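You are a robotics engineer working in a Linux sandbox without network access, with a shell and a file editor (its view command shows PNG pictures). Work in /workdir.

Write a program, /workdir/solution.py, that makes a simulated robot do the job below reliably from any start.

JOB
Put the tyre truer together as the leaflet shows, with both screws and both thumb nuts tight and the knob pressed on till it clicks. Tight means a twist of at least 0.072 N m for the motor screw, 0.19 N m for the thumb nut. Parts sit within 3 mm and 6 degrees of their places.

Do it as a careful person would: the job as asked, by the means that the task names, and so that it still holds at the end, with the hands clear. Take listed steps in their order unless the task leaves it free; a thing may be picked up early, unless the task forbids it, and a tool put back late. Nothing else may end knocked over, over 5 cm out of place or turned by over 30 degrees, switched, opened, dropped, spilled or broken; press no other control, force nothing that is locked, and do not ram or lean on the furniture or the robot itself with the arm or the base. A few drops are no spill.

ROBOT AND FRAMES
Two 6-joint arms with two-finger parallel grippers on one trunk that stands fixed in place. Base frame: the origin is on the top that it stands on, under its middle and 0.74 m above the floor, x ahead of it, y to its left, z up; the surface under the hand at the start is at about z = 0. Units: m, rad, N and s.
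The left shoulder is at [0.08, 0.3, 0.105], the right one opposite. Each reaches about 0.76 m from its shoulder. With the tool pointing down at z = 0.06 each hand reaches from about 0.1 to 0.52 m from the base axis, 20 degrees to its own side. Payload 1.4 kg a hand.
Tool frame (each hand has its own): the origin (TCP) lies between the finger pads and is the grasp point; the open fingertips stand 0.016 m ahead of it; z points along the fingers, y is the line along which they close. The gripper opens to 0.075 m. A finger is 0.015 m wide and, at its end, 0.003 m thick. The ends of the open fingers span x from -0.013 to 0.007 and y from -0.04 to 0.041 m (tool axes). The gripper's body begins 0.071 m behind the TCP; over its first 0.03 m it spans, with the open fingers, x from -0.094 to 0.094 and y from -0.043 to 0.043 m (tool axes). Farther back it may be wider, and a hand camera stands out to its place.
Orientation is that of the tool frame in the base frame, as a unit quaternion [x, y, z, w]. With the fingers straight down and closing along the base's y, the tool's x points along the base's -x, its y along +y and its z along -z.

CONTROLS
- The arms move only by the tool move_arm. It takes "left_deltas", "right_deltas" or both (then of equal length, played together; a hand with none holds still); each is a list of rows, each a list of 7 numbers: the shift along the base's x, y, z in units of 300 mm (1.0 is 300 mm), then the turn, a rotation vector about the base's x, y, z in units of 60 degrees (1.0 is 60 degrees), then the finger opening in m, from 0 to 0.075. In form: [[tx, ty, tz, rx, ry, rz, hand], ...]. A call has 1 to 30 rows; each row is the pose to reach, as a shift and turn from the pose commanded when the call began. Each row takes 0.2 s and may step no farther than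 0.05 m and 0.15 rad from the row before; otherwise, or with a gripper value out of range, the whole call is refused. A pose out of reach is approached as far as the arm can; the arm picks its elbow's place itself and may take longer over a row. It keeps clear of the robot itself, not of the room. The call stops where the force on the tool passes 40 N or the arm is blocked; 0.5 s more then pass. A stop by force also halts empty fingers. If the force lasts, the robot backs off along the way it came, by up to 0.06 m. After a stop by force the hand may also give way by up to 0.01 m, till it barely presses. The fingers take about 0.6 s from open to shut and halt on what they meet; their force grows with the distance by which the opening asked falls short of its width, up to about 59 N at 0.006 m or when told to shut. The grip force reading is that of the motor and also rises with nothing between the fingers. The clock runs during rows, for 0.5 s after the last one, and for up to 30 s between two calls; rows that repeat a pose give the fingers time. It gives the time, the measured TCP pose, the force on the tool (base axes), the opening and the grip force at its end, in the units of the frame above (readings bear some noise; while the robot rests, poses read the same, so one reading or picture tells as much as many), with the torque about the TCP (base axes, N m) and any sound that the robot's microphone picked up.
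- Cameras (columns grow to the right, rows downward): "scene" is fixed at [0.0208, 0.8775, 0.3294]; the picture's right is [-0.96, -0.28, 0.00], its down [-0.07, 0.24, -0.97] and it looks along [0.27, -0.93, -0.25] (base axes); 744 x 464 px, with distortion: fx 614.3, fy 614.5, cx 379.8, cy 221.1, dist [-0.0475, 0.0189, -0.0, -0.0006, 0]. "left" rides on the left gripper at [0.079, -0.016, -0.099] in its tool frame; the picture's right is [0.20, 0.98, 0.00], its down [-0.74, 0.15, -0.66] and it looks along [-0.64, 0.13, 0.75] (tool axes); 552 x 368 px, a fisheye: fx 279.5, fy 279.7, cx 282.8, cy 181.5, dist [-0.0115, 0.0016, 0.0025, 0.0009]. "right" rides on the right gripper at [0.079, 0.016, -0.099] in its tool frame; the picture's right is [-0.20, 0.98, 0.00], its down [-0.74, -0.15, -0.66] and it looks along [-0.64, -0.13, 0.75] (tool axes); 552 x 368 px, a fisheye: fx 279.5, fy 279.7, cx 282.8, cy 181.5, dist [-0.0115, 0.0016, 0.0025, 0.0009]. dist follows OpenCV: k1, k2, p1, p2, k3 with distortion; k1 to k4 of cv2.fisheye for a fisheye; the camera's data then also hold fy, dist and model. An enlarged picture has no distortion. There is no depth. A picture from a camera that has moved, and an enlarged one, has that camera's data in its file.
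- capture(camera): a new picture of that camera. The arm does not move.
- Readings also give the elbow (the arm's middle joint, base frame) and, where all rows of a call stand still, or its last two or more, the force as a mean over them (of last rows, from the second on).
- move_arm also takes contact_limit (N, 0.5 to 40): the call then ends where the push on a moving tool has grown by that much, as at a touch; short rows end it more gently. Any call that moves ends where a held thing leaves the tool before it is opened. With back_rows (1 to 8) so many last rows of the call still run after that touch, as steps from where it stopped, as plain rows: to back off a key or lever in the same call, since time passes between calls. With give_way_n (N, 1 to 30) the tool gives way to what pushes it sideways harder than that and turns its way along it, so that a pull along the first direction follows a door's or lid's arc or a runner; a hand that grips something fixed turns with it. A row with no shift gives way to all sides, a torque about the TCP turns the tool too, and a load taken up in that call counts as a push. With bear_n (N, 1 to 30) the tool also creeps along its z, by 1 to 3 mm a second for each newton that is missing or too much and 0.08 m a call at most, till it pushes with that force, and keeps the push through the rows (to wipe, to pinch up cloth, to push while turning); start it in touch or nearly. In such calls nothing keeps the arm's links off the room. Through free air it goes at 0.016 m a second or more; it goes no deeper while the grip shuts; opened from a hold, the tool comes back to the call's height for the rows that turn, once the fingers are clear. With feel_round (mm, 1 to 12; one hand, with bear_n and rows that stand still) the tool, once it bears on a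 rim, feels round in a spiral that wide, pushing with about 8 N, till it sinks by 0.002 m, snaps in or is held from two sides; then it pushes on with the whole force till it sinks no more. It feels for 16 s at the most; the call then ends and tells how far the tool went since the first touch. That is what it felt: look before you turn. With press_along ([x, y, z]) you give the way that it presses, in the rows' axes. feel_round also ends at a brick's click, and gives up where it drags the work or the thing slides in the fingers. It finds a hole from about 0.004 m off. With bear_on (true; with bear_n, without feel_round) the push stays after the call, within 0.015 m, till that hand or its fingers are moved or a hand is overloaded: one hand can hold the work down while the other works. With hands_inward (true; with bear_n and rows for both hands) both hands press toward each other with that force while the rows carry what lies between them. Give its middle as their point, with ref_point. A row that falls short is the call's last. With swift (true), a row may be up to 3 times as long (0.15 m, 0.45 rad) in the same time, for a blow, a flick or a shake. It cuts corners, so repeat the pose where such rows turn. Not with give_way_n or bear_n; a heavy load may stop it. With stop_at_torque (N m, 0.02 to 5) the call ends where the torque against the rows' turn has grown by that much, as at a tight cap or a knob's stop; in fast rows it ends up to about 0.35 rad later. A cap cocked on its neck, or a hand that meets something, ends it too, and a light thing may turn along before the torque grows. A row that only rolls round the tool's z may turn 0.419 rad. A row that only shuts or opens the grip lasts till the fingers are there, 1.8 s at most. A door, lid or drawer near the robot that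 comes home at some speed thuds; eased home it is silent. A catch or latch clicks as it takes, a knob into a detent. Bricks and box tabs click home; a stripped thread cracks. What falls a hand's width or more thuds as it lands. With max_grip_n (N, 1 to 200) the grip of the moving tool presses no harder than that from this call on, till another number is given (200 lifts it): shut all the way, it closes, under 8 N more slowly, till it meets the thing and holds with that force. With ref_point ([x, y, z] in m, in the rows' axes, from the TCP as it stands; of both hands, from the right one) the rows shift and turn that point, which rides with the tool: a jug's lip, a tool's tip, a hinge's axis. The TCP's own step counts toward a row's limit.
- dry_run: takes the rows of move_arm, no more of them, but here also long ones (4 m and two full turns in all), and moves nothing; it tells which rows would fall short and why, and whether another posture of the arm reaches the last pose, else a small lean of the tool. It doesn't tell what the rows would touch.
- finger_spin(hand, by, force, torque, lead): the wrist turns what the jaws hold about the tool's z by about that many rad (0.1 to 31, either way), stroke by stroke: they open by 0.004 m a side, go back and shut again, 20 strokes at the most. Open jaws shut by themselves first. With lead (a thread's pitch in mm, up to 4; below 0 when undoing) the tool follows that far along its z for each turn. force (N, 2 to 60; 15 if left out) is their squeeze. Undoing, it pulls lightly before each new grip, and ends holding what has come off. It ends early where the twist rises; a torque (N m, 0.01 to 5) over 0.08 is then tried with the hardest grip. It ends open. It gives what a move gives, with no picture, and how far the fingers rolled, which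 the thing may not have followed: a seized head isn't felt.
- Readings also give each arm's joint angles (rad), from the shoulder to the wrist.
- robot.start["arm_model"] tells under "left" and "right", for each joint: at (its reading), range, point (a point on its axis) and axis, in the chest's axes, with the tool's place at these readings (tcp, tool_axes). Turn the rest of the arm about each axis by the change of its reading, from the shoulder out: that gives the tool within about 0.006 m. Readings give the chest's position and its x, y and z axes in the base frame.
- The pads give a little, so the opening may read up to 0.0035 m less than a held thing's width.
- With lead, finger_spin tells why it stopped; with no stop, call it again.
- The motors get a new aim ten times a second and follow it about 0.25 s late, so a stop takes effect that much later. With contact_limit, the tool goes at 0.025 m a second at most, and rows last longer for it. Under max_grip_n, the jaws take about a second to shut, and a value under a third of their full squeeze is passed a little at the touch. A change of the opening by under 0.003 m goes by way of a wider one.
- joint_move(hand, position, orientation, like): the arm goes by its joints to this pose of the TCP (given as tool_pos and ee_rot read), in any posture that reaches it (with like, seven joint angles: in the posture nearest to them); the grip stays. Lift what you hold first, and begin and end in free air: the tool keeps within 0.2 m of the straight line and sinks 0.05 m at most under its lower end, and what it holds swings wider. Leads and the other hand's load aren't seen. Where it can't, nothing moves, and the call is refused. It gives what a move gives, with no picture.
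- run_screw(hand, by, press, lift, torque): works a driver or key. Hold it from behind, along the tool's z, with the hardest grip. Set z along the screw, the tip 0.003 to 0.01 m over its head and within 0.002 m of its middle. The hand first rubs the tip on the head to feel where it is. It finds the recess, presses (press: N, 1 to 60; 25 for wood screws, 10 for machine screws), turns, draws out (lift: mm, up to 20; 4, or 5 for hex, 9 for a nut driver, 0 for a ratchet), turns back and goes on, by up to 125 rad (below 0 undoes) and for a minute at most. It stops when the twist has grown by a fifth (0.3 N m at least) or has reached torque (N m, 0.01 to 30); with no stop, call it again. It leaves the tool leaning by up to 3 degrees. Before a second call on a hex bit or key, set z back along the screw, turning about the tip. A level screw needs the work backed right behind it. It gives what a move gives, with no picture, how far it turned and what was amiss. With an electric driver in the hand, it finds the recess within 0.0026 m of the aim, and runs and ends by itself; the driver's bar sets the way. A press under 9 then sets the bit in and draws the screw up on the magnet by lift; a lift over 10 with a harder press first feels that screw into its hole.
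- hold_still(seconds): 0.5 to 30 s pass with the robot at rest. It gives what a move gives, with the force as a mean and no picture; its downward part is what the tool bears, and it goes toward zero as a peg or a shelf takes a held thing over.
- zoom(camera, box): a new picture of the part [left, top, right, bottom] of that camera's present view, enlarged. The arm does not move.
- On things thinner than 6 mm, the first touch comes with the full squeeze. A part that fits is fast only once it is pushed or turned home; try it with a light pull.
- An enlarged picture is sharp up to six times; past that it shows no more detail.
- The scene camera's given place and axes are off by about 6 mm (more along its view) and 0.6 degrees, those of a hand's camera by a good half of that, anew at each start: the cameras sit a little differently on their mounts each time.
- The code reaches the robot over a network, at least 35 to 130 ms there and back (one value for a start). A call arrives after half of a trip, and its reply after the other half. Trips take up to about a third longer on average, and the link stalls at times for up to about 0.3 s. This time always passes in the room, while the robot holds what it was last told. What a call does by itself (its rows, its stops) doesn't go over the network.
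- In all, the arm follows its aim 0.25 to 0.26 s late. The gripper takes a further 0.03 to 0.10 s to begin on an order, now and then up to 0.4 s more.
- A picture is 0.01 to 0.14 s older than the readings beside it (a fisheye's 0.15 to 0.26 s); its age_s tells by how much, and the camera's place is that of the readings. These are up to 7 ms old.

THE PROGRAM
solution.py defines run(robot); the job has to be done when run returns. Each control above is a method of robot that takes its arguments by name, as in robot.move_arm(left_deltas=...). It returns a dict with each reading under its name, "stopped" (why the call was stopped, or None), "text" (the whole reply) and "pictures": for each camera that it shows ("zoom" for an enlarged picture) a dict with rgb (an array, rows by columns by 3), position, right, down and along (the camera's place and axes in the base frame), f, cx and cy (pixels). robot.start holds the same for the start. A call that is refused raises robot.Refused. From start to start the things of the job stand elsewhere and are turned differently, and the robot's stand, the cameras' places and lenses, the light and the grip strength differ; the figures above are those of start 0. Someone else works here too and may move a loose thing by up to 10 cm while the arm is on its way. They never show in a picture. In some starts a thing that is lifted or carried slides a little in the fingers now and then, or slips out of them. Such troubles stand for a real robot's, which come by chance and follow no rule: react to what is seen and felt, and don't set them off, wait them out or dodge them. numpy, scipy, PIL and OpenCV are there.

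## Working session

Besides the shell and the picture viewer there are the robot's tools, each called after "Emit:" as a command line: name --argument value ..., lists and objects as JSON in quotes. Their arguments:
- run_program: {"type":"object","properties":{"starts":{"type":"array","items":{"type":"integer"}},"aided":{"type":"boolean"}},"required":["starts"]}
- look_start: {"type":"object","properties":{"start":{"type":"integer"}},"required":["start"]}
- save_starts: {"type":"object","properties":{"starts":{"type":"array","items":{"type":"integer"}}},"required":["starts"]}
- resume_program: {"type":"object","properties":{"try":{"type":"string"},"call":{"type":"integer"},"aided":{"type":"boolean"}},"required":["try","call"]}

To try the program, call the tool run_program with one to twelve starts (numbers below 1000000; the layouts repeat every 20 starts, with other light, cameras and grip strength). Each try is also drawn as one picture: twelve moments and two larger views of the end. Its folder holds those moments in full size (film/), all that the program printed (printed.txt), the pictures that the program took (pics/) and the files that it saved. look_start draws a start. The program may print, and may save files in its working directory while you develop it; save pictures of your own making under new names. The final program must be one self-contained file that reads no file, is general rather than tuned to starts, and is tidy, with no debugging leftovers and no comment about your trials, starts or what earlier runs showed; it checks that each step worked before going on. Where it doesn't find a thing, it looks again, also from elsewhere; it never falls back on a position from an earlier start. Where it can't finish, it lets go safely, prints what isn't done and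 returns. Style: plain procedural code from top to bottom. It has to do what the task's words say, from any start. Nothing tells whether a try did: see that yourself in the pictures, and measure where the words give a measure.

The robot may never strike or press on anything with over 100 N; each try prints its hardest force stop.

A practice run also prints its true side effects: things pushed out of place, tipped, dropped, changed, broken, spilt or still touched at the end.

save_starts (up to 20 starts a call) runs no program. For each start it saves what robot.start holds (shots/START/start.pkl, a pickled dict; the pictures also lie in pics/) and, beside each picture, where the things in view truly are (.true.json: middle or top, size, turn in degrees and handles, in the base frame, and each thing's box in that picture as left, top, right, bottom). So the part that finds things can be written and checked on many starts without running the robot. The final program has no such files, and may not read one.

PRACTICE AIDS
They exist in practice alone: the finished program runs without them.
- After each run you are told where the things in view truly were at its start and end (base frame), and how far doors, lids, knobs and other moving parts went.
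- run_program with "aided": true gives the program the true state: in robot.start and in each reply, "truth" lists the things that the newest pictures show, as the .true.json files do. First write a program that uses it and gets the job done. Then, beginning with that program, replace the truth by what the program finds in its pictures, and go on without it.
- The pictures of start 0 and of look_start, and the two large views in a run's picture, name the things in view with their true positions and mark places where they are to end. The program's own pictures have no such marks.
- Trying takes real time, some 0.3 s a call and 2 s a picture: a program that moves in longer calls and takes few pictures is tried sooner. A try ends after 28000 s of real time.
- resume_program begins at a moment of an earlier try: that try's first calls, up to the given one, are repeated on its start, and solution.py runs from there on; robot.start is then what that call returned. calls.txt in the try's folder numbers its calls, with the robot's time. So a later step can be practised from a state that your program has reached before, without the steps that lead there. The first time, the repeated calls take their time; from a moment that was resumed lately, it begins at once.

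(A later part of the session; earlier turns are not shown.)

```bash
cd /workdir; cat mod/d_parts.py mod/e_find.py
```

```text
# ---------------------------------------------------------------- the kit (mm; each part stands on z = 0)

def mirrored(make):
    return [solid for s in (-1, 1) for solid in make(s)]


def dowel(at):
    return [rod(2, at, 16, 25, 2.5, look='metal'), rod(2, at, 25, 27, 2.5, 1.3, 'metal')]


def post(s):
    y = sorted((21 * s, 31 * s))
    return [box(-18.8, 6, *y, 16, 39.7, 'red'), box(-18.8, -13.3, *y, 39.7, 46, 'red'), box(-8.5, 6, *y, 39.7, 46, 'red'),
            rod(2, (-1, 26 * s), 46, 73.2, 2.5, look='metal'), rod(2, (-1, 26 * s), 73.2, 74, 2.5, 2.15, 'metal')]


def wheel(s):
    return [rod(0, (0, 15.8), *sorted((31.5 * s, 36 * s)), 4.3, look='metal'),
            rod(0, (0, 15.8), *sorted((36 * s, 47 * s)), 11.3, look='dark')]


MODEL = {
    'bed': [box(-66, 66, -82, 82, 0, 16, 'metal'), box(20, 59, 36, 78, 16, 35.5, 'dark'),
            rod(2, (39, 57), 35.5, 44, 3, look='metal'), rod(2, (39, 57), 44, 46, 3, 1.8, 'metal'),
            hole((52, -18), 16, 2.3), hole((52, -58), 16, 2.3), *mirrored(post),
            *dowel((20, -62)), *dowel((52, -38)), *dowel((-36, 38)), *dowel((-36, -38))],
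    'knob': [rod(2, (0, 0), 0, 16, 11, look='metal')],
    'motor': [box(-32, 32, -41.3, 8, 0, 4.5, 'red'), *[hole(at, 4.5, 2.7) for at in ((-20, 0), (0, 0), (20, 0), (24, -32))],
              box(-28, 6, -37.5, -20.5, 4.5, 17.6, 'red'), rod(0, (-29, 26), -41.3, -34.8, 17.6, look='metal'),
              rod(0, (-29, 26), -30, -22, 14.1, look='metal'), rod(0, (-29, 26), -22, -2, 14.2, look='yellow'),
              rod(0, (-29, 26), -2, 6, 14.1, look='metal'), rod(0, (-29, 26), 6, 12, 13.4, look='dark')],
    'screw': [rod(2, (0, 0), 0, 1, 1.5, 2.5, 'vague'), rod(2, (0, 0), 1, 10.8, 2.55, look='metal'),
              rod(2, (0, 0), 10.8, 13.8, 4.5, look='metal'), rod(2, (0, 0), 13.8, 15, 4.5, 3.63, 'metal'), hole((0, 0), 15, 2.88)],
    'spindle': [rod(0, (0, 15.8), -3.2, 3.2, 15.8, look='metal'), rod(0, (0, 15.8), -31.5, 31.5, 2, look='metal'),
                *mirrored(wheel)],
    'clamp': [box(-35, 35, -12.5, 12.5, 12.1, 18.7, 'red'), box(-32, -20, -12, 12, 0, 12.1, 'red'),
              box(20, 32, -12, 12, 0, 12.1, 'red'), hole((-26, 5.5), 18.7, 2.8), hole((26, 5.5), 18.7, 2.8)],
    'nut': [rod(2, (0, 0), 0, 4, 6, look='vague'), rod(2, (0, 0), 4, 14.2, 12.3, look='brass'), hole((0, 0), 14.2, 2.5)],
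    'block': [box(-54, 54, -9.4, 9.4, 0, 37.5, 'dark'), box(-54, -30, -0.4, 13.7, 12, 38.3, 'orange'),
              box(30, 54, -0.4, 13.7, 12, 38.3, 'orange')],
}
# A point on the axis of each round part, and that axis.
ROUND = {'knob': ((0, 0, 0), UP), 'screw': ((0, 0, 0), UP), 'nut': ((0, 0, 0), UP), 'spindle': ((0, 0, 15.8 * MM), (1, 0, 0))}
# How a part lies when it has fallen over.
FALLEN = {'screw': ry(1.37), 'nut': ry(0.56)}
BOARD = np.array([0.165, 0.43])
# On and round the board: the screwdriver in its stand, three holders, the leaflet and the walls.
FIXTURES = [box(-2.5, 42.5, 267.5, 312.5, 0, 33), rod(2, (19, 294), 33, 97, 20), box(-82, -58, 121, 189, 0, 5),
            box(67, 83, -221, -213, 0, 24), box(67, 83, -177, -169, 0, 24),
            hull([(x, y, z) for y in (-250, 250) for x, z in ((170, -6), (363, 260), (400, -6))]),
            box(-400, 500, -700, -590, -6, 900), box(370, 500, -700, 700, -6, 900)]
# The robot's own feet and mast, in the base frame.
FEET = [rod(2, (30, 0), 0, 70, 52), rod(2, (30, 0), 70, 500, 25), *mirrored(lambda s: [
    box(20, 100, 300 * s - 102, 300 * s + 102, 0, 8), rod(2, (60, 300 * s), 0, 150, 45)])]


def rests(kind):
    return [np.eye(3), FALLEN[kind]] if kind in FALLEN else [np.eye(3)]


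def on_bed(x, y, z, degrees=-90):
    return pose(rz(np.radians(degrees)), np.array([x, y, z]) * MM)


# The leaflet's steps: each part with its seat on the bed.
STEPS = [('knob', on_bed(39, 57, 36.2)), ('motor', on_bed(52, -38, 16)), ('screw', on_bed(52, -18, 10)),
         ('screw', on_bed(52, -58, 10)), ('spindle', on_bed(-10.9, 0, 25.9)), ('clamp', on_bed(-6.5, 0, 47.8)),
         ('nut', on_bed(-1, 26, 67)), ('nut', on_bed(-1, -26, 67)), ('block', on_bed(-37.7, 0, 16))]


# ---------------------------------------------------------------- finding the parts

# Log of red over green, of blue over green and of brightness, each against the mat's; then their spreads.
LOOKS = {'mat': (0.02, 0.01, -0.05, 0.09, 0.05, 0.45), 'wood': (0.69, -0.05, 0.05, 0.055, 0.05, 0.4),
         'metal': (0.48, 0.19, 0.15, 0.08, 0.07, 0.45), 'dark': (0.44, 0.21, -0.95, 0.14, 0.08, 0.4),
         'brass': (0.6, -0.27, -0.05, 0.07, 0.08, 0.6), 'yellow': (0.65, -0.65, 0.25, 0.08, 0.15, 0.4),
         'orange': (0.88, -0.29, -0.1, 0.06, 0.07, 0.4), 'red': (1.55, 0.1, -0.9, 0.25, 0.12, 0.7)}
SHADES = [*LOOKS, 'other', 'covered']
ALIKE = [{'metal', 'dark'}, {'brass', 'yellow'}, {'brass', 'metal'}]
BODY = [box(-94, 9, -62, 62, -108, -55), box(-94, -25, -50, 50, -170, -108)]


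def credit(expected, seen):
    """What a pixel says for a spot of a part; 'mat' stands for the ground round it."""
    if seen in ('mat', 'wood'):
        return 1.0 if expected == 'mat' else -1.0
    return 0.0 if seen == 'covered' else 1.0 if seen == expected else 0.3 if {seen, expected} in ALIKE else -0.3


CREDIT = np.array([[credit(expected, seen) for seen in SHADES] for expected in SHADES], np.float32)


def own_hand(pic):
    """Where the picture shows its own gripper."""
    img = np.zeros(pic['rgb'].shape[:2], np.uint8)
    paint(img, pic, pic['fingers'] + BODY, tool_of(pic), 1, 0.003)
    return img > 0


def shades(pic):
    """Each pixel's place in SHADES."""
    if 'shades' not in pic:
        f, covered = np.log(cv2.GaussianBlur(pic['rgb'].astype(np.float32), (0, 0), 0.6) + 6), own_hand(pic)
        green = (mat_mask(pic) > 0) & ~covered
        if green.sum() > 3000 or 'green' not in arms[pic['hand']]:
            arms[pic['hand']]['green'] = np.median(f[green | ~green.any()][::7], 0)
        f -= arms[pic['hand']]['green']
        channels, least = (f[..., 0] - f[..., 1], f[..., 2] - f[..., 1], f[..., 1]), np.full(covered.shape, 14, np.float32)
        pic['shades'] = np.full(covered.shape, SHADES.index('other'), np.uint8)
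        for i, look in enumerate(LOOKS.values()):
            d = sum(((c - mean) / spread) ** 2 for c, mean, spread in zip(channels, look[:3], look[3:]))
            pic['shades'][d < least], least = i, np.minimum(d, least)
        covered[[0, -1]] = covered[:, [0, -1]] = True
        pic['shades'][covered] = SHADES.index('covered')
    return pic['shades']


def board_centre(pics):
    """The crossing of the grid about which the board's outline holds the most mat."""
    corner, size = np.array([-0.1, -0.85]), (90, 170)
    votes = sum(top_view(p, ((mat_mask(p) - 0.3) * ~own_hand(p)).astype(np.float32), p['T'], corner, size, 0.01) for p in pics)
    spots = corner + 0.01 * np.stack(np.indices(size), -1)
    centres = mat['origin'] + GRID * np.array([(i, j) for i in range(3, 12) for j in range(-6, 7)])
    return max(centres, key=lambda c: np.clip(votes, -0.5, 1)[(np.abs(spots - c) < BOARD - 0.005).all(-1)].sum())


def off_board(P):
    return (np.abs(P[..., :2] - world['board'][:2, 3]) - BOARD).max(-1)


def ground(P):
    return MAT_Z if world['board'] is None else np.where(off_board(P) < 0, MAT_Z, 0.0)


def assembly():
    return MODEL['bed'] + [solid for kind, at in world['fitted'] for solid in moved(MODEL[kind], at)]


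def model_of(kind):
    return assembly() if kind == 'bed' else MODEL[kind]


def scene(without=None):
    """Everything that is known to stand about, as models with their poses."""
    m = mat['errors'][-3:]
    fixed = [(FEET, pose(rz(m[2]), [m[0], m[1], 0])), (FIXTURES, world['board']), (assembly(), world['bed'])]
    loose = [(MODEL[part['kind']], part['pose']) for part in world['loose'] if part is not without]
    return [(model, O) for model, O in fixed + loose if O is not None]


def standing(model, R):
    """The model turned by R, with its middle over the origin and its lowest point at z = 0."""
    P = span(model) @ R.T
    return pose(R, -np.r_[(P.min(0) + P.max(0))[:2] / 2, P[:, 2].min()])


def template(model, rest):
    """Spots on the top of a resting model and round it, the look of each, and their spacing."""
    P = apply(rest, span(model))
    cell = np.sqrt(np.prod(np.ptp(P[:, :2], axis=0)) / 110)
    half = (P[:, :2].max(0) / cell).astype(int) + 4
    spots = (np.stack(np.indices(2 * half + 1), -1) - half).reshape(-1, 2) * cell
    eye = np.array([0, 0, 3.0])
    D = np.c_[spots, np.zeros(len(spots))] - eye
    depth = np.array([entry(s, apply(inv(rest), eye), D @ rest[:3, :3], -0.3 * MM) for s in model])
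    hit = np.isfinite(depth.min(0))
    top = eye + D[hit] * depth.min(0)[hit, None]
    looks = [model[i]['look'] for i in depth.argmin(0)[hit]]
    apart = norm(spots[:, None] - top[:, :2])
    ring = np.nonzero(np.abs(apart.min(1) - 1.5 * MM - 1.5 * cell) < 0.5 * cell)[0]
    P = np.vstack([top, np.c_[spots[ring], top[apart[ring].argmin(1), 2]]])
    return P, np.array([SHADES.index(look if look in LOOKS else 'other') for look in looks + ['mat'] * len(ring)]), cell


def view_weight(pic, P):
    """How well the picture shows these places from above."""
    v = pic['T'][:3, 3] - P
    steep = v[..., 2] / norm(v)
    shown = inside(pic, project(pic, apply(inv(pic['T']), P)), 0) & (steep > 0.45)
    return shown * steep ** 3 * np.minimum(pic['f'] / norm(v) / 1200, 2)


def agreement(views, P, table, R, places):
    """Mean credit of the spots P, turned by R, at each of many places."""
    total, seen = np.zeros(len(places)), np.full(len(places), 0.05 * len(P))
    for pic, shade in views:
        w = view_weight(pic, places)
        k = np.nonzero(w)[0]
        if len(k):
            C = inv(pic['T']).astype(np.float32)
            Q = apply(C, places[k]).astype(np.float32)[:, None] + (P @ (C[:3, :3] @ R).T).astype(np.float32)
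            scale = np.float32(pic['f']) / np.maximum(Q[..., 2], np.float32(MM))
            u, v = [np.clip(Q[..., i] * scale + np.float32(c + 0.5), 0, shade.shape[1 - i] - 1).astype(np.int32)
                    for i, c in enumerate((pic['cx'], pic['cy']))]
            found = shade[v, u]
            total[k] += w[k] * table[np.arange(len(P)), found].sum(1)
            shown = (found != SHADES.index('covered')).mean(1)
            seen[k] += w[k] * len(P) * np.sqrt(shown)
    return total / seen


def uncovered(pics, others):
    """The pictures' shades, without the things that are known already."""
    views = [(pic, shades(pic).copy()) for pic in pics]
    for pic, shade in views:
        for model, O in others:
            paint(shade, pic, model, O, SHADES.index('covered'), 0.002)
    return views


def lattice(low, high, step):
    return np.stack(np.meshgrid(*[np.arange(a, b + 1e-9, step) for a, b in zip(low, high)]), -1).reshape(-1, 2)


def guesses(model, rest, views, low, high, count):
    """The likeliest poses of a model that rests in this way within an area."""
    P, looks, cell = template(model, rest)
    table, step = CREDIT[looks], max(cell, 0.002)
    is_round = all(s['kind'] == 'hole' or (s['kind'] == 'rod' and s['axis'] == 2) for s in model) and abs(rest[2, 2]) > 0.9
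    places = lattice(low, high, step)
    places = np.c_[places, ground(places)]
    middle = P[norm(P[:, :2]).argmin()][None]
    places = places[agreement(views, middle, np.where(CREDIT[:1] > 0, -1, CREDIT[:1] < 0), np.eye(3), places) > 0.2]
    yaws = np.zeros(1) if is_round else np.arange(30) * np.pi / 15
    if not len(places):
        return []
    score, found = np.array([agreement(views, P[::2], table[::2], rz(yaw), places) for yaw in yaws]), []
    while len(found) < count and score.max() > 0.05:
        i, k = np.unravel_index(score.argmax(), score.shape)
        score[np.ix_(np.cos(yaws - yaws[i]) > 0.5, norm(places - places[k]) < 4 * step)] = -1
        near = lattice(places[k, :2] - step, places[k, :2] + step, step / 3)
        near, turns = np.c_[near, ground(near)], yaws[i] + (yaws[:1] if is_round else np.linspace(-0.15, 0.15, 7))
        fine = np.array([agreement(views, P, table, rz(yaw), near) for yaw in turns])
        i, k = np.unravel_index(fine.argmax(), fine.shape)
        found.append((fine.max(), pose(rz(turns[i]), near[k]) @ rest))
    return found


def shell(model, gap=0.003):
    """Points all over a model's surface."""
    P = []
    for solid in [s for s in model if s['kind'] in ('box', 'rod')]:
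        C = corners(solid)
        if solid['kind'] == 'box':
            steps = [np.linspace(a, b, int((b - a) / gap) + 2) for a, b in zip(solid['lo'], solid['hi'])]
            Q = np.stack(np.meshgrid(*steps), -1).reshape(-1, 3)
            P.append(Q[distance(solid, Q) > -1e-6])
        else:
            P += [C[:16] + u * (C[16:] - C[:16]) for u in np.linspace(0, 1, int(np.ptp(solid['a']) / gap) + 2)]
            P += [(end + end.mean(0)) / 2 for end in (C[:16], C[16:])]
    return np.vstack(P)


def grounded(model, O):
    """The pose moved up or down until the model touches the ground."""
    P = apply(O, shell(model))
    return shifted(O, UP * (ground(P) - P[:, 2]).max())


def obstacles(others):
    """The solids of these things, and the bounds of each in the outer axes."""
    solids = [(solid, inv(O), apply(O, corners(solid))) for model, O in others for solid in model if len(corners(solid))]
    return [s[:2] for s in solids], np.array([s[2].min(0) for s in solids]), np.array([s[2].max(0) for s in solids])


def room(P, near, most=0.02):
    """The least distance from the points to the obstacles, where that is under most."""
    solids, low, high = near
    apart = np.maximum(low - P.max(0), P.min(0) - high).max(1)
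    for i in np.argsort(apart):
        if apart[i] < most:
            most = min(most, distance(solids[i][0], apply(solids[i][1], P)).min())
    return most


def lies_flat(kind, O, others):
    """Whether nothing can be holding the part aslant: no board's edge and no other thing."""
    P = apply(O, shell(MODEL[kind]))
    edge = off_board(P)
    return kind != 'spindle' and (edge.max() < -0.002 or edge.min() > 0.002) and room(P, obstacles(others)) > 0.003


def best_views(pics, p, count):
    """Copies of the pictures that show a place best."""
    def worth(pic):
        u, v = np.clip(project(pic, apply(inv(pic['T']), p)), 0, np.array(pic['rgb'].shape[1::-1]) - 1).astype(int)
        return view_weight(pic, p) * (shades(pic)[v, u] != SHADES.index('covered'))
    return [dict(pic) for pic in sorted(pics, key=worth)[::-1][:count] if worth(pic) > 0]


def untwisted(kind, O, like):
    """A round part's pose, turned about its own axis to lie nearest to another."""
    if kind not in ROUND:
        return O
    axis = O[:3, :3] @ ROUND[kind][1]
    return swung(O, apply(O, ROUND[kind][0]), axis * (offset(like, O)[3:] @ axis))


def refit_bed(pics, O, others):
    """The bed's pose from its edges where it is only roughly known, and the share of them that fit."""
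    tries = [nudge(O, np.r_[d, 0, 0, 0, a]) for d in lattice([-0.015] * 2, [0.015] * 2, 0.0015) for a in np.linspace(-0.1, 0.1, 11)]
    O = search_edges(pics, assembly(), tries, others, 3 * MM, 1.5)
    return fit_edges(pics, assembly(), O, [0.004, 0.004, 0, 0, 0, 0.05], np.geomspace(3, 0.4, 9), others, 2 * MM)


def refit(kind, pics, O, others, either_way=True):
    """A lying part's pose from its edges, and the share of them that fit."""
    if kind == 'bed':
        return refit_bed(pics, O, others)
    model = MODEL[kind]
    gap = np.ptp(span(model), axis=0).max() / 40
    reaches, spread = np.geomspace(1.5 + 2.5 * gap / MM, 0.5, 15 if gap > MM else 6), [0.004, 0.004, 0, 0, 0, 0.15]
    if gap < MM:
        O = search_edges(pics, model, [shifted(O, [*d, 0]) for d in lattice([-0.004] * 2, [0.004] * 2, 0.0004)], others, gap, 0.3)
        reaches, spread[5] = reaches[2:], spread[5] * (abs(O[2, 2]) < 0.7)
    starts = [O, swung(O, apply(O, span(model).mean(0)), UP * np.pi)][:1 + (kind == 'clamp' and either_way)]
    if not lies_flat(kind, O, others):
        spread, middle = [0.004, 0.004, 0.002, 0.1, 0.1, spread[5]], apply(O, span(model).mean(0))
        leans = np.arange(0, 0.75 if gap < MM else 0.3, 0.14) if abs(off_board(middle)) < 20 * gap and tilt(O) < 0.03 else [0]
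        starts = [grounded(model, swung(T, middle, [0, -a, 0])) if a else T for T in starts for a in leans]
    found, share = max((fit_edges(pics, model, T, spread, reaches, others, gap) for T in starts), key=lambda fit: fit[1])
    return untwisted(kind, found, O), share


def find(kind, R, pics, low, high, others):
    """The pose of a part that rests as R turns it within an area, and how sure that is."""
    model, views, best = model_of(kind), uncovered(pics, others), (None, 0.0)
    found = guesses(model, standing(model, R), views, low, high, 4)
    for score, O in [g for g in found if g[0] > max(found, key=lambda g: g[0])[0] - 0.15]:
        O, share = refit(kind, best_views(pics, apply(O, span(model).mean(0)), 4), O, others)
        if room(apply(O, shell(model)), obstacles(others)) > -0.003:
            best = max(best, (O, (score + share) / 2), key=lambda b: b[1])
            DBG.append((kind, score, share))  # dev
    return best
DBG = []  # dev
```

```bash
cd /workdir; cat mod/f_plan.py mod/g_move.py
```

```text
# ---------------------------------------------------------------- choosing grasps

LEANS = (0, 0.15, -0.15, 0.3, -0.3, 0.45, 0.6)
ALL_ROUND = np.arange(24) * np.pi / 12
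ALONG, ACROSS = (0, np.pi), (np.pi / 2, -np.pi / 2)


def pinch(at, yaw, lean, depth, aside=0.0):
    """Tool pose in a part's axes at which the fingertips reach depth past the point at (all in mm)."""
    return hand_pose(np.array(at) * MM, yaw, lean, yaw) @ pose(p=np.array([-aside, 0, depth - 15.5]) * MM)


def grasp(width, at, depth, yaws, leans, cost=0.0, aside=0.0, use='fit'):
    """Tool poses that the part's symmetry makes one and the same grasp.

    use: to 'fit' the part, to 'raise' it when it has fallen over, or to 'shift' it as it lies.
    """
    poses = [pinch(at, yaw, lean, depth, aside) for yaw in yaws for lean in leans]
    return dict(width=width * MM, cost=cost, use=use, poses=poses)


GRASPS = {
    'knob': [grasp(22, (0, 0, 11), 5, ALL_ROUND, [lean]) for lean in LEANS],
    'motor': [grasp(53.3, (-14.65, -29, 26), 5.6, [yaw], [lean]) for yaw in ACROSS for lean in LEANS]
    + [grasp(28, (-12, -29, 26), 5, [yaw], [lean], 0.5) for yaw in ALONG for lean in LEANS],
    'screw': [grasp(9, (0, 0, 12.3), 3.3, ALL_ROUND, [lean]) for lean in LEANS]
    + [grasp(9, (0, 0, 12.3), 1.4, ALL_ROUND, [lean], 0, -3 * np.sign(lean), 'raise') for lean in (0.74, 0.8, -0.58, -0.64)]
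    + [grasp(9, (0, 0, 12.3), 2.2, ALL_ROUND, [lean], 0, 0, 'shift') for lean in (1.37, -1.37)]
    + [grasp(9, (0, 0, 12.3), 1.6, ALL_ROUND, [-1.05], 0, 2.5, 'shift')]
    + [grasp(9, (0, 0, 12.3), 1.6, ALL_ROUND, [1.69], 0, 2.5, 'shift')],
    'spindle': [grasp(6.4, (0, 0, 15.8), -5, ACROSS, LEANS)]
    + [grasp(31.6, (0, 0, 15.8), 4, ALONG, [lean], 1.0) for lean in LEANS],
    'clamp': [grasp(25, (x, 0, 15.4), 3, [yaw], [lean], abs(x) / 60) for x in (0, -12, 12) for yaw in ALONG for lean in LEANS],
    'nut': [grasp(24.6, (0, 0, 10), 4, ALL_ROUND, [lean]) for lean in LEANS]
    + [grasp(24.6, (0, 0, 10), 3, ALL_ROUND, [lean], 0, 0, 'raise') for lean in (0.75, 0.45, -0.45, -0.6)],
    'block': [grasp(18.8, (x, 0, 35.5), 3, [yaw], [lean], abs(x) / 60) for x in (0, -15, 15) for yaw in ALONG for lean in LEANS],
}
# Heights over a part's seat (mm) at which it meets its pins and at which it is let go, and how far the jaws open then.
FIT = {'knob': (9.8, 0, 10), 'motor': (11, 0, 10), 'screw': (10.8, 5.7, 5), 'spindle': (8.6, 0, 8), 'clamp': (26.2, 4.2, 6),
       'nut': (7, 5.7, 12), 'block': (11, 5, 3)}


def finger_points(stations, gap):
    """Points on the outside of the finger on the side of +y, closed."""
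    z, *sizes = np.array(FINGER[::-1]).T
    P = []
    for level in stations:
        x0, x1, thick = [np.interp(level, z, size) for size in sizes]
        P += [(x, y, level) for x in np.linspace(x0, x1, int((x1 - x0) / gap) + 2)
              for y in (0, thick * np.interp(x, (x0, x0 + 0.5 * (x1 - x0)), (0.6, 1)))]
    return np.array(P) * MM


FINGER_POINTS = [finger_points(np.linspace(16.5, -9, 11), 2.5), finger_points(np.linspace(-14, -50, 8), 6)]
# The gripper's body, the wrist, and the camera on its stalk.
BODY_POINTS = [shell([box(-94, 9, -45, 45, -101, -55)], 0.012), shell([rod(2, (-44, 0), -250, -101, 48)], 0.03),
               shell([box(9, 98, -36, 36, -135, -82)], 0.015)]


def hand_points(opening):
    return [np.vstack([(P + [0, opening / 2, 0]) * [1, s, 1] for s in (-1, 1)]) for P in FINGER_POINTS] + BODY_POINTS


def clearance(clouds, T, near, most=0.008):
    """The least distance to the obstacles and the least height over the ground of points that ride on the tool."""
    height = np.inf
    for P in [apply(T, cloud) for cloud in clouds]:
        most, height = room(P, near, most), min(height, (P[:, 2] - ground(P)).min())
    return most, height


def effort(hand, T, opening, lift, near):
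    """How awkward it is to work at the pose T and up to lift over it; inf where that can't be done."""
    free = spare(hand, T)
    free = min(free, spare(hand, shifted(T, UP * lift + 0.003 * outward(hand, T)))) if free > 0.04 else free
    if free < 0.04:
        return np.inf
    clouds = hand_points(opening)
    clear, height = clearance(clouds, T, near)
    if clear < 0.7 * MM or height < MM:
        return np.inf
    clear = min(clear, clearance(clouds[:2], shifted(T, UP * 0.012), near)[0], clearance(clouds[1:], T, near)[1])
    return (3 * (1 - clear / 0.008) ** 2 + max(0, 1 - free / 0.2) ** 2 + 2 * np.arccos(min(-T[2, 2], 1)) ** 2
            + (norm(T[:2, 3] - shoulder(hand)[:2]) / 0.52) ** 6)


def ways(kind, *uses):
    return [(hand, i) for hand in SIDE for i, entry in enumerate(GRASPS[kind]) if entry['use'] in uses]


def options(kind, O, slack, lift, near, among):
    """For each hand and grasp that can hold the part at O: the least effort, its tool pose in the part's axes, the opening."""
    found = {}
    for hand, i in among:
        entry = GRASPS[kind][i]
        for extra, cost in slack:
            opening, cost = min(entry['width'] + extra, OPEN), cost + entry['cost'] + world['failed'].count((kind, hand, i))
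            best = min([(effort(hand, O @ G, opening, lift, near) + cost, G, opening) for G in entry['poses']],
                       key=lambda option: option[0])
            if best[0] < found.get((hand, i), [np.inf])[0]:
                found[hand, i] = best
            if best[0] < 1.5:
                break
    return found


TO_TAKE = ((0.016, 0), (0.011, 0.3), (0.007, 1.0))


def resting_places(kind, R, yaws, near):
    """Poses on the mat with room for a part that is turned by R and then by the yaws: a list for each of a few spots."""
    rest, centre = standing(MODEL[kind], R), world['board'][:2, 3]
    P = apply(rest, shell(MODEL[kind], 0.008))
    slim, radius = np.abs(P[:, :2]).max(0).min() + 0.008, norm(P[:, :2]).max()
    spots = [(room(np.array([[*p, MAT_Z + 0.003]]), near, radius + 0.045), *p)
             for p in lattice(centre - BOARD + slim, centre + BOARD - slim, 0.0125)]
    chosen = []
    for _, x, y in sorted((abs(x - 0.27) + 0.3 * abs(y) - 6 * clear, x, y) for clear, x, y in spots if clear > slim):
        if len(chosen) < 7 and all(np.hypot(x - p[0], y - p[1]) > 0.08 for p in chosen):
            chosen.append((x, y))
            poses = [pose(rz(yaw), [x, y, MAT_Z]) @ rest for yaw in yaws]
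            yield [S for S in poses if room(apply(S, P), near) > 0.008 and off_board(apply(S, P)).max() < -0.003]


def handiest(found):
    return dict(sorted(found.items(), key=lambda item: item[1][0])[:8])


def by_way_of_mat(kind, R, takes, onward, near):
    """The best route that puts a part down, turned by R, where one of the onward grasps can take it; a cost comes first."""
    best, floor = (np.inf,), min(t[0] for t in takes.values()) + 2 * min(p[0] for p in onward.values())
    yaws = [0] if kind in ('knob', 'screw', 'nut') and R[2, 2] == 1 else ALL_ROUND[::2]
    for places in resting_places(kind, R, yaws, near):
        for S in places:
            again = options(kind, S, TO_TAKE[:1], 0.025, near, onward)
            downs = options(kind, S, TO_TAKE[1:2], 0.025, near, takes) if again else {}
            for key in downs:
                cost = takes[key][0] + downs[key][0] + min(again[k][0] + 2 * onward[k][0] for k in again)
                if cost < best[0]:
                    best = cost, *key, takes[key], downs[key], S
        if best[0] < floor + 1.5:
            break
    return best


def plan(part, seat):
    """The next carry toward a seat: the hand, its grasp, how it takes the part, how it lets go, and where if not there."""
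    kind, O, near = part['kind'], part['pose'], obstacles(scene(part))
    mouth, release, slack = np.array(FIT[kind]) * MM
    takes = options(kind, O, TO_TAKE, 0.025, near, ways(kind, 'fit', *['raise'] * int(tilt(O) > 0.3)))
    puts = options(kind, shifted(seat, UP * release), [(slack, 0)], mouth - release + 0.012, near, ways(kind, 'fit'))
    routes = [(takes[key][0] + 2 * puts[key][0], *key, takes[key], puts[key], None) for key in takes if key in puts]
    best, detour = min(routes, key=lambda route: route[0], default=(np.inf,)), 5 if kind == 'screw' else 1.5
    if takes and puts and best[0] > min(t[0] for t in takes.values()) + 2 * min(p[0] for p in puts.values()) + detour + 0.5:
        route = by_way_of_mat(kind, np.eye(3), handiest(takes), handiest(puts), near)
        best = route if route[0] + detour < best[0] else best
    if best[0] == np.inf and kind in FALLEN and tilt(O) > 1:
        takes = options(kind, O, TO_TAKE, 0.025, near, ways(kind, 'shift'))
        if takes:
            best = by_way_of_mat(kind, FALLEN[kind], takes, dict.fromkeys(ways(kind, 'raise'), (0.5,)), near)
    if best[0] == np.inf:
        raise Trouble(f'no hand can bring the {kind} to its place')
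    return best[1:]


# Turning by strokes: the height on the seated part down to which the fingers reach, how far aside on the pads its axis
# lies, the opening and the lift for going back (all in mm), and the leans to choose from.
STROKE = {'screw': (11, 2, 13.5, 9, (0.1, 0.18, 0.26)), 'nut': (5, -3, 40, 0, (0, 0.1, 0.2, 0.3, 0.4))}


def in_sight(hand, T, kind, seat):
    """Whether the hand's camera, with the tool at T, sees most of a seated part's top past the other things on the bed."""
    P = span(MODEL[kind])
    top = apply(seat, P[P[:, 2] > P[:, 2].max() - 0.1 * MM])
    return hidden(assembly(), world['bed'], (T @ arms[hand]['mount'])[:3, 3], top, 2 * MM).mean() < 0.3


def plan_strokes(kind, seat, near):
    """The hand, the tool's pose in the seat's axes at the start of a clockwise stroke, and the stroke's angle."""
    level, aside, opening, lift, leans = STROKE[kind]
    shut, wide, step, best = hand_points(GRASPS[kind][0]['width']), hand_points(opening * MM), np.pi / 24, (0, None)
    for hand in SIDE:
        for lean in leans:
            G = pinch((0, 0, 0), 0, lean, 1, aside)
            G = shifted(G, UP * (level * MM - apply(G, shut[0])[:, 2].min()))
            poses = [shifted(seat @ pose(rz(-i * step)) @ G, UP * 0.002) for i in range(48)]
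            passes = [min(spare(hand, T), spare(hand, shifted(T, UP * (lift + FIT[kind][1]) * MM + 0.003 * outward(hand, T)))) > 0.05
                      and min(clearance(shut, T, near)[0], clearance(wide, shifted(T, UP * lift * MM), near)[0]) > 0.5 * MM
                      for T in poses] * 2
            ends = [ok and clearance(wide, T, near)[0] > 0 for ok, T in zip(passes, poses)] * 2
            sees = [ok and in_sight(hand, T, kind, seat) for ok, T in zip(passes, poses)] * 2
            for first, n in [(first, n) for first in range(48) for n in range(4, 27)]:
                worth = n * (1 - 0.6 * lean) * max(sees[first], 0.9 * sees[first + n])
                if worth > best[0] and ends[first] and ends[first + n] and all(passes[first:first + n]):
                    best = worth, (hand, pose(rz(-first * step)) @ G, n * step)
    return best[1]


# ---------------------------------------------------------------- getting about

def raised(hand, T, z):
    """T lifted to the height z and tipped outward as little as the arm needs."""
    tries = (pose(turn(-lean * sideways(hand, T)) @ T[:3, :3], [*T[:2, 3], z]) for lean in np.arange(0, 1.2, 0.03))
    best = (-np.inf, T)
    for lifted in tries:
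        best = max(best, (spare(hand, lifted), lifted), key=lambda b: b[0])
        if best[0] > 0.03:
            break
    if best[0] < -0.03:
        raise Trouble('a pose is out of reach')
    return best[1]


def column(hand, T, z):
    """Poses straight up from T to the height z."""
    n = int(max(z - T[2, 3], 0) / 0.015 + 0.9)
    return [T] + [raised(hand, T, T[2, 3] + (z - T[2, 3]) * (i + 1) / n) for i in range(n)]


def bulk(hand, jaws):
    """Points on the hand and on what it holds, in the tool's axes."""
    load = arms[hand]['load']
    if load:
        return hand_points(load['width']) + [apply(load['held'], shell(MODEL[load['part']['kind']]))]
    return hand_points(jaws)


def surroundings(hand):
    load = arms[hand]['load']
    return obstacles(scene(load['part'] if load else None))


def travel(hand, B, jaws=None, least=0.0):
    """Go up as far as the things on the way ask for, across by the joints, and down to the true pose B."""
    arm, A = arms[hand], tool_pose(hand)
    clouds, near = bulk(hand, max(arm['jaws'], jaws or 0)), surroundings(hand)
    if norm((A - B)[:2, 3]) > 0.04:
        least = max(least, 0.06 + max(T[2, 3] - apply(T, np.vstack(clouds))[:, 2].min() for T in (A, B)))
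    for z in [*np.arange(max(min(A[2, 3], B[2, 3]), least), 0.18, 0.015), 0.18]:
        rise, fall = column(hand, A, z), column(hand, B, z)[::-1]
        a, b = read_angles(hand) if len(rise) == 1 else angles_for(hand, rise[-1]), angles_for(hand, fall[0])
        n = int(max(np.abs(b - a).max() / 0.1, norm(offset(rise[-1], fall[0])[:3]) / 0.035)) + 1
        across = [true_pose(hand, c)[0] for c in np.linspace(a, b, n + 1)[1:-1]]
        across = [T if T[2, 3] > z else raised(hand, T, z) for T in across]
        if all(min(clearance(clouds, T, near, 0.015)) > 0.014 for T in [rise[-1], *across, fall[0]]):
            break
    arm['lead'] = np.zeros(6)
    first = [command(hand, T) for T in rise[1:]]
    if jaws is not None and first and not arm['load']:
        done, first = glide(hand, first), []
    done = glide(hand, first + [command(hand, T) for T in across + fall + fall[-1:]], jaws)
    say('  travel', hand, 'z', round(z, 3), 'to', B[:3, 3] * 1e3, 't', link['reply']['t'])  # dev
    check_load(hand)
    if not done:
        raise Trouble('the arm was stopped on its way')


def holds(hand, width):
    return -0.004 < reading(hand, 'finger_gap') - width < 0.003


def check_load(hand):
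    """Make sure that the fingers still hold what they took."""
    load, gap = arms[hand]['load'], float(reading(hand, 'finger_gap'))
    if load and not holds(hand, load['width']):
        say('GAP', reading(hand, 'finger_gap'), tool_pose(hand)[:3, 3] * 1e3)  # dev
        arms[hand]['load'] = dict(load, width=gap + MM) if gap > 0.002 else None
        raise Trouble(f"the {load['part']['kind']} slipped in the fingers")


def leaning(hand, x, y, z, yaw):
    """The most upright pose at a place, mirrored for the right hand and kept over the board."""
    y = min(y, 0.46 if world['board'] is None else 0.41 + world['board'][1, 3] * SIDE[hand])
    return raised(hand, hand_pose([x, y * SIDE[hand], z], yaw * SIDE[hand]), z)


def park(hand):
    if not arms[hand]['parked']:
        travel(hand, leaning(hand, 0.25, 0.42, 0.17, 0.5))
        arms[hand]['parked'] = True


def use(hand):
    park('left' if hand == 'right' else 'right')


def hover_over(hand, T, jaws=None):
    """Travel to the lowest pose over T that is well clear of everything, and choose the side to come in from."""
    use(hand)
    clouds, near = bulk(hand, jaws), surroundings(hand)
    lift = next(h for h in np.arange(0.012, 0.2, 0.004) if h > 0.07 or min(clearance(clouds, shifted(T, UP * h), near, 0.01)) > 0.009)
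    aside = 0.004 * sideways(hand, T)
    arms[hand]['side'] = max((1, -1), key=lambda s: clearance(clouds, shifted(T, s * aside + UP * 0.012), near)[0])
    above = raised(hand, T, T[2, 3] + lift)
    travel(hand, above, jaws)
    return above


def come_down(hand, T, lift):
    """Come down to a true pose, always from the same side, so that the joints' play is taken up alike each time."""
    goal, now, s = command(hand, T), arms[hand]['aim'], arms[hand]['side']
    top, sidestep = shifted(goal, UP * lift), s * np.r_[0.005 * sideways(hand, T), 0, 0, 0.03]
    up = [shifted(now, UP * (top[2, 3] - now[2, 3]))] * 2 if now[2, 3] < top[2, 3] else [pose(top[:3, :3], np.r_[top[:2, 3], now[2, 3]])]
    heights = [*np.arange(lift, 0.011, -0.004), *np.arange(min(lift, 0.01), 0.0005, -0.002), 0, 0]
    stops = up + [nudge(top, sidestep * u) for u in (1, 1, 0.5)] + [shifted(goal, UP * z) for z in heights]
    done = glide(hand, stops, step=0.02)
    check_load(hand)
    return done


def correct(hand, T, gain):
    """Learn from how far the tool has come to rest from T."""
    arm, error = arms[hand], offset(T, tool_pose(hand))
    limit = np.repeat([0.009, 0.05], 3)
    arm['lead'] = np.clip(arm['lead'] + gain * error, -limit, limit)
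    return error


def line_up(hand, T, lift=0.008):
    arrived = come_down(hand, T, lift)
    fix(hand)
    error = correct(hand, T, 0.85 * arrived)
    say('    line up', error * 1e3)  # dev
```

```bash
cd /workdir; sed -n 1,270p mod/h_work.py
```

```text
# ---------------------------------------------------------------- looking for things

COUNT = {'motor': 1, 'block': 1, 'spindle': 1, 'clamp': 1, 'knob': 1, 'nut': 2, 'screw': 2}
# Where the left hand looks from (x, y, yaw); the right hand's are mirrored.
VIEWS = [(0.33, 0.24, -0.5), (0.44, 0.26, -0.1), (0.37, 0.35, 1.25), (0.36, 0.49, 1.3), (0.25, 0.4, 1.35), (0.28, 0.26, -1.38),
         (0.24, 0.24, -1.8), (0.24, 0.12, -1.63), (0.22, 0.02, -2.45), (0.34, 0.02, -1.7), (0.42, 0.08, -0.61)]
SURE = 0.56


def tour(hand, views, z, measure_tips=False):
    """Wide pictures from a row of places."""
    pics, tips = [], []
    for i, (x, y, yaw) in enumerate(views):
        try:
            travel(hand, leaning(hand, x, y, z, yaw), OPEN, z - 0.02)
        except Trouble:
            continue
        pics.append(fix(hand))
        keep(pics[-1], f'{hand}{i}')  # dev
        if measure_tips and i % 3 == 0:
            tips.append(fingertip_offset(hand)[0])
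    if tips:
        arms[hand]['mount'] = shifted(arms[hand]['mount'], -np.median(tips, 0))
        say('tips', np.array(tips) * 1e3)  # dev
        solve_errors()
    park(hand)
    if sum(pic['fixed'] for pic in pics) < 3:
        raise Trouble('the mat was not found')
    return [pic for pic in pics if pic['fixed']]


def first_look():
    """Measure both arms on the mat's grid, and the board's place on it."""
    for hand in SIDE:
        glide(hand, [command(hand, T) for T in column(hand, tool_pose(hand), 0.16)])
    left = tour('left', VIEWS, 0.17, True)
    world['board'] = pose(p=[*board_centre(left), MAT_Z])
    right = tour('right', VIEWS, 0.17, True)
    slip = np.r_[board_centre(left) - board_centre(right), 0]
    say('slip', slip)  # dev
    for pic in right:
        pic['T'] = shifted(pic['T'], slip)
    for taken in mat['fixes']:
        taken['camera'] = shifted(taken['camera'], slip * (taken['hand'] == 'right'))
    for _ in range(3):
        solve_errors()
    return left + right


def work_area():
    x, y = world['board'][:2, 3]
    return np.array([0.06, max(y - 0.45, -0.6)]), np.array([x + 0.17, min(y + 0.45, 0.6)])


def spot_things(pics, least, fallen):
    """Add to the world what the pictures show of the things that are not known yet; True once all are."""
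    if world['bed'] is None:
        O, sure = find('bed', np.eye(3), pics, *work_area(), scene())
        say('found bed', round(sure, 2), O is not None and O[:3, 3] * 1e3)  # dev
        if sure < least - 0.08:
            return False
        world['bed'] = O
    for kind in COUNT:
        while missing(kind):
            O, sure = max((find(kind, R, pics, *work_area(), scene()) for R in rests(kind)[:1 + fallen]), key=lambda found: found[1])
            say('found', kind, round(sure, 2), O is not None and (O[:3, 3] * 1e3, round(np.degrees(heading(O))), round(np.degrees(tilt(O)))))  # dev
            if sure < least:
                break
            world['loose'].append(dict(kind=kind, pose=O))
    return not any(map(missing, COUNT))


def missing(kind):
    return COUNT[kind] - sum(part['kind'] == kind for part in world['loose']) - sum(k == kind for k, _ in world['fitted'])


def search_all(pics, fallen=False):
    """Find the bed and every part, looking again from other places as long as any is missing."""
    for shift in ((0.02, 0.04, 0.2), (-0.03, -0.03, -0.2)):
        if spot_things(pics, SURE, fallen) or spot_things(pics, SURE, True):
            return
        for hand in SIDE:
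            use(hand)
            pics = pics[-33:] + tour(hand, np.array(VIEWS) + shift, 0.15)
    spot_things(pics, SURE - 0.1, True)
    if world['bed'] is None:
        raise Trouble('the bed was not found')


def middle_of(kind, O):
    """The middle of a part at a pose, and its radius."""
    P = span(MODEL[kind])
    middle = (P.min(0) + P.max(0)) / 2
    return apply(O, middle), norm(P - middle).max()


def close_up(hand, kind, O):
    """A wide picture and an enlarged one of where a part is expected."""
    middle, radius = middle_of(kind, O)
    return [fix(hand), look_at(hand, middle, 1.1 * radius + 0.012)]


def follow_bed(pics, others, reach=3):
    """Bring the bed's pose up to date."""
    O, share = fit_edges(pics, assembly(), world['bed'], [0.003, 0.003, 0, 0, 0, 0.03], np.geomspace(reach, 0.4, 6), others, 1.5 * MM)
    if share < 0.5:
        say('bed share', share)  # dev
        O, share = max((O, share), refit_bed(pics, world['bed'], others), key=lambda fit: fit[1])
    if share < 0.4:
        raise Trouble('the bed is not where it was')
    say('      bed', offset(O, world['bed'])[[0, 1, 5]] * 1e3, round(share, 2))  # dev
    world['bed'] = O


# ---------------------------------------------------------------- taking and putting

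def look_again(hand, part, either_way=False):
    """Bring a lying part's pose up to date; False if it is turned otherwise than it was."""
    kind, old = part['kind'], part['pose']
    pics = close_up(hand, kind, old)
    O, share = refit(kind, pics[1:], old, scene(part), either_way)
    say('    look', kind, offset(O, old) * 1e3, round(share, 2), pics[0]['fixed'])  # dev
    keep(pics[1], 'look', (MODEL[kind], O))  # dev
    if share < 0.45:
        raise Trouble(f'the {kind} is not where it was')
    part['pose'] = O
    return norm(offset(O, old)[3:]) < 0.2


def look_in_hand(pic, load):
    """Bring a held part's pose in the tool's axes up to date, searching wider where it may have slid."""
    model, gap = MODEL[load['part']['kind']], middle_of(load['part']['kind'], load['held'])[1] / 25
    own, others = [dict(pic, T=arms[pic['hand']]['mount'])], [(assembly(), inv(tool_of(pic)) @ world['bed'])]
    spread, reaches = [0.002, 0.001, 0.0005, 0.02, 0.05, 0.02], (2.5, 1.8, 1.3, 1, 0.7, 0.5, 0.4)
    load['held'], share = fit_edges(own, model, load['held'], spread, reaches, others, gap, load['anchor'])
    if share < 0.6:
        tries = [swung(shifted(load['held'], np.array([x, 0, z]) * MM), np.array([0, 0, 0.012]), [0, pitch, 0])
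                 for x in range(-6, 7) for z in range(-3, 6) for pitch in np.linspace(-0.3, 0.3, 19)]
        slid, better = fit_edges(own, model, search_edges(own, model, tries, others, gap, 0.7), spread, reaches[2:], others, gap)
        say('      slid?', offset(slid, load['held']) * 1e3, round(share, 2), round(better, 2))  # dev
        if better > max(share + 0.12, 0.5):
            load['held'] = load['anchor'] = slid
    say('      in hand', offset(load['held'], load['anchor']) * 1e3, round(share, 2))  # dev
    keep(pic, 'hand', (model, tool_of(pic) @ load['held']))  # dev


def take(hand, part, width, G, opening):
    """Grip a lying part with the tool at G in its axes; False if it lies otherwise than planned for."""
    kind = part['kind']
    hover_over(hand, part['pose'] @ G, opening)
    if not look_again(hand, part, True):
        return False
    top = apply(part['pose'], span(MODEL[kind]))[:, 2].max()
    lift = np.clip(top + 0.003 - apply(part['pose'] @ G, [0, 0, 0.0155])[2], 0.008, 0.016)
    line_up(hand, shifted(part['pose'] @ G, UP * (lift + 0.003)))
    for attempt in range(5):
        come_down(hand, part['pose'] @ G, lift)
        if not look_again(hand, part):
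            return False
        error = correct(hand, part['pose'] @ G, 0.7)
        say('    at grasp', error * 1e3)  # dev
        if norm(error[:2]) < 0.0011 + 0.0004 * attempt and abs(error[2]) < 0.0014 + 0.0003 * attempt:
            break
    else:
        raise Trouble(f'the fingers did not get round the {kind}')
    set_jaws(hand, 0, 5, max_grip_n=200)
    say('  gripped', kind, reading(hand, 'finger_gap') * 1e3, reading(hand, 'finger_force'))  # dev
    if not holds(hand, width):
        set_jaws(hand, opening)
        raise Trouble(f'the fingers did not grip the {kind}')
    pics = close_up(hand, kind, part['pose'])
    held = nudge(np.eye(4), offset(inv(tool_pose(hand)) @ part['pose'] @ G, np.eye(4)) * [1, 0, 1, 0, 1, 0]) @ inv(G)
    load = arms[hand]['load'] = dict(part=part, width=width, held=held, anchor=held)
    look_in_hand(pics[1], load)
    load['anchor'] = load['held']
    return True


def let_go(hand, slack):
    arm = arms[hand]
    load, arm['load'] = arm['load'], None
    load['part']['pose'] = tool_pose(hand) @ load['held']
    set_jaws(hand, load['width'] + slack)
    glide(hand, [shifted(arm['aim'], UP * 0.012)])


def set_down(hand, S):
    """Put the held part on the mat at the pose S."""
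    load = arms[hand]['load']
    kind = load['part']['kind']
    hover_over(hand, S @ inv(load['held']))
    look_in_hand(close_up(hand, kind, tool_pose(hand) @ load['held'])[1], load)
    T = S @ inv(load['held'])
    line_up(hand, shifted(T, UP * 0.007))
    for press in (0.002, 0.004, 0.007):
        come_down(hand, shifted(T, -UP * press), 0.01)
        fix(hand)
        say('    set down', offset(T, tool_pose(hand)) * 1e3, reading(hand, 'force'))  # dev
        if tool_pose(hand)[2, 3] < T[2, 3] + 0.0007:
            break
    let_go(hand, 0.011)
    load['part']['pose'] = grounded(MODEL[kind], pose(S[:3, :3], load['part']['pose'][:3, 3]))


def study(hand, load):
    """Measure the bed and the held part afresh; the part's pose and the enlarged picture."""
    kind = load['part']['kind']
    pics = close_up(hand, kind, tool_pose(hand) @ load['held'])
    look_in_hand(pics[1], load)
    follow_bed(pics, [(MODEL[kind], tool_pose(hand) @ load['held'])])
    return tool_pose(hand) @ load['held'], pics[1]


def clicked():
    return 'snap' in link['heard'] or 'click' in link['heard']


def put_in(hand, at):
    """Bring the held part on to its pins, or into its hole, and push it down to where it is let go."""
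    arm = arms[hand]
    load, kind = arm['load'], arm['load']['part']['kind']
    mouth, release, slack = np.array(FIT[kind]) * MM
    dip = min(0.006, mouth - release + 0.002)

    def tool_at(height):
        return shifted(world['bed'] @ at, UP * height) @ inv(load['held'])

    above = hover_over(hand, tool_at(mouth))
    link['heard'] = ''
    study(hand, load)
    if above[2, 3] > tool_at(mouth + 0.02)[2, 3]:
        line_up(hand, raised(hand, tool_at(mouth), above[2, 3] - 0.008))
    for _ in range(2):
        line_up(hand, tool_at(mouth + 0.005))
    study(hand, load)
    for attempt in range(24):
        seek = 0.0004 * np.sqrt(max(attempt - 3, 0)) * rz(2.4 * attempt)[:, 0]
        come_down(hand, shifted(tool_at(mouth - dip), seek), dip + 0.007)
        O, pic = study(hand, load)
        rim = shifted(world['bed'] @ at, UP * mouth)
        say('    try', attempt, offset(O, rim) * 1e3, 'F', reading(hand, 'force'))  # dev
        if O[2, 3] < rim[2, 3] - min(0.002, 0.6 * (mouth - release)):
            break
        if O[2, 3] > rim[2, 3] + 0.001 and attempt % 3 == 0:
            arm['lead'][2] = max(arm['lead'][2] - 0.002, -0.006)
        elif O[2, 3] > rim[2, 3] + 0.001:
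            ray = O[:3, 3] - pic['T'][:3, 3]
            O = shifted(O, ray * (rim[2, 3] - O[2, 3]) / ray[2])
            load['held'] = load['anchor'] = inv(tool_pose(hand)) @ O
        error = offset(shifted(rim, seek), O)
        arm['lead'] += error * [0.7, 0.7, 0, 0.5, 0.5, 0.5]
    else:
        raise Trouble(f'the {kind} would not go in')
    for press in (0.002, 0.005, 0.009, 0.014):
        goal = arm['aim'].copy()
        goal[2, 3] = command(hand, tool_at(release - press))[2, 3]
        glide(hand, [goal, goal], step=0.003)
        check_load(hand)
        O, _ = study(hand, load)
        height = (O - world['bed'] @ at)[2, 3]
        say('    pushed', press, height * 1e3, 'F', reading(hand, 'force'))  # dev
        if clicked() if kind == 'knob' else height < release + 0.001 or kind in STROKE:
            break
    glide(hand, [shifted(arm['aim'], UP * (press - 0.002))] * 2)
    let_go(hand, slack)


def find_on_pins(pic, kind, at, low, high):
```

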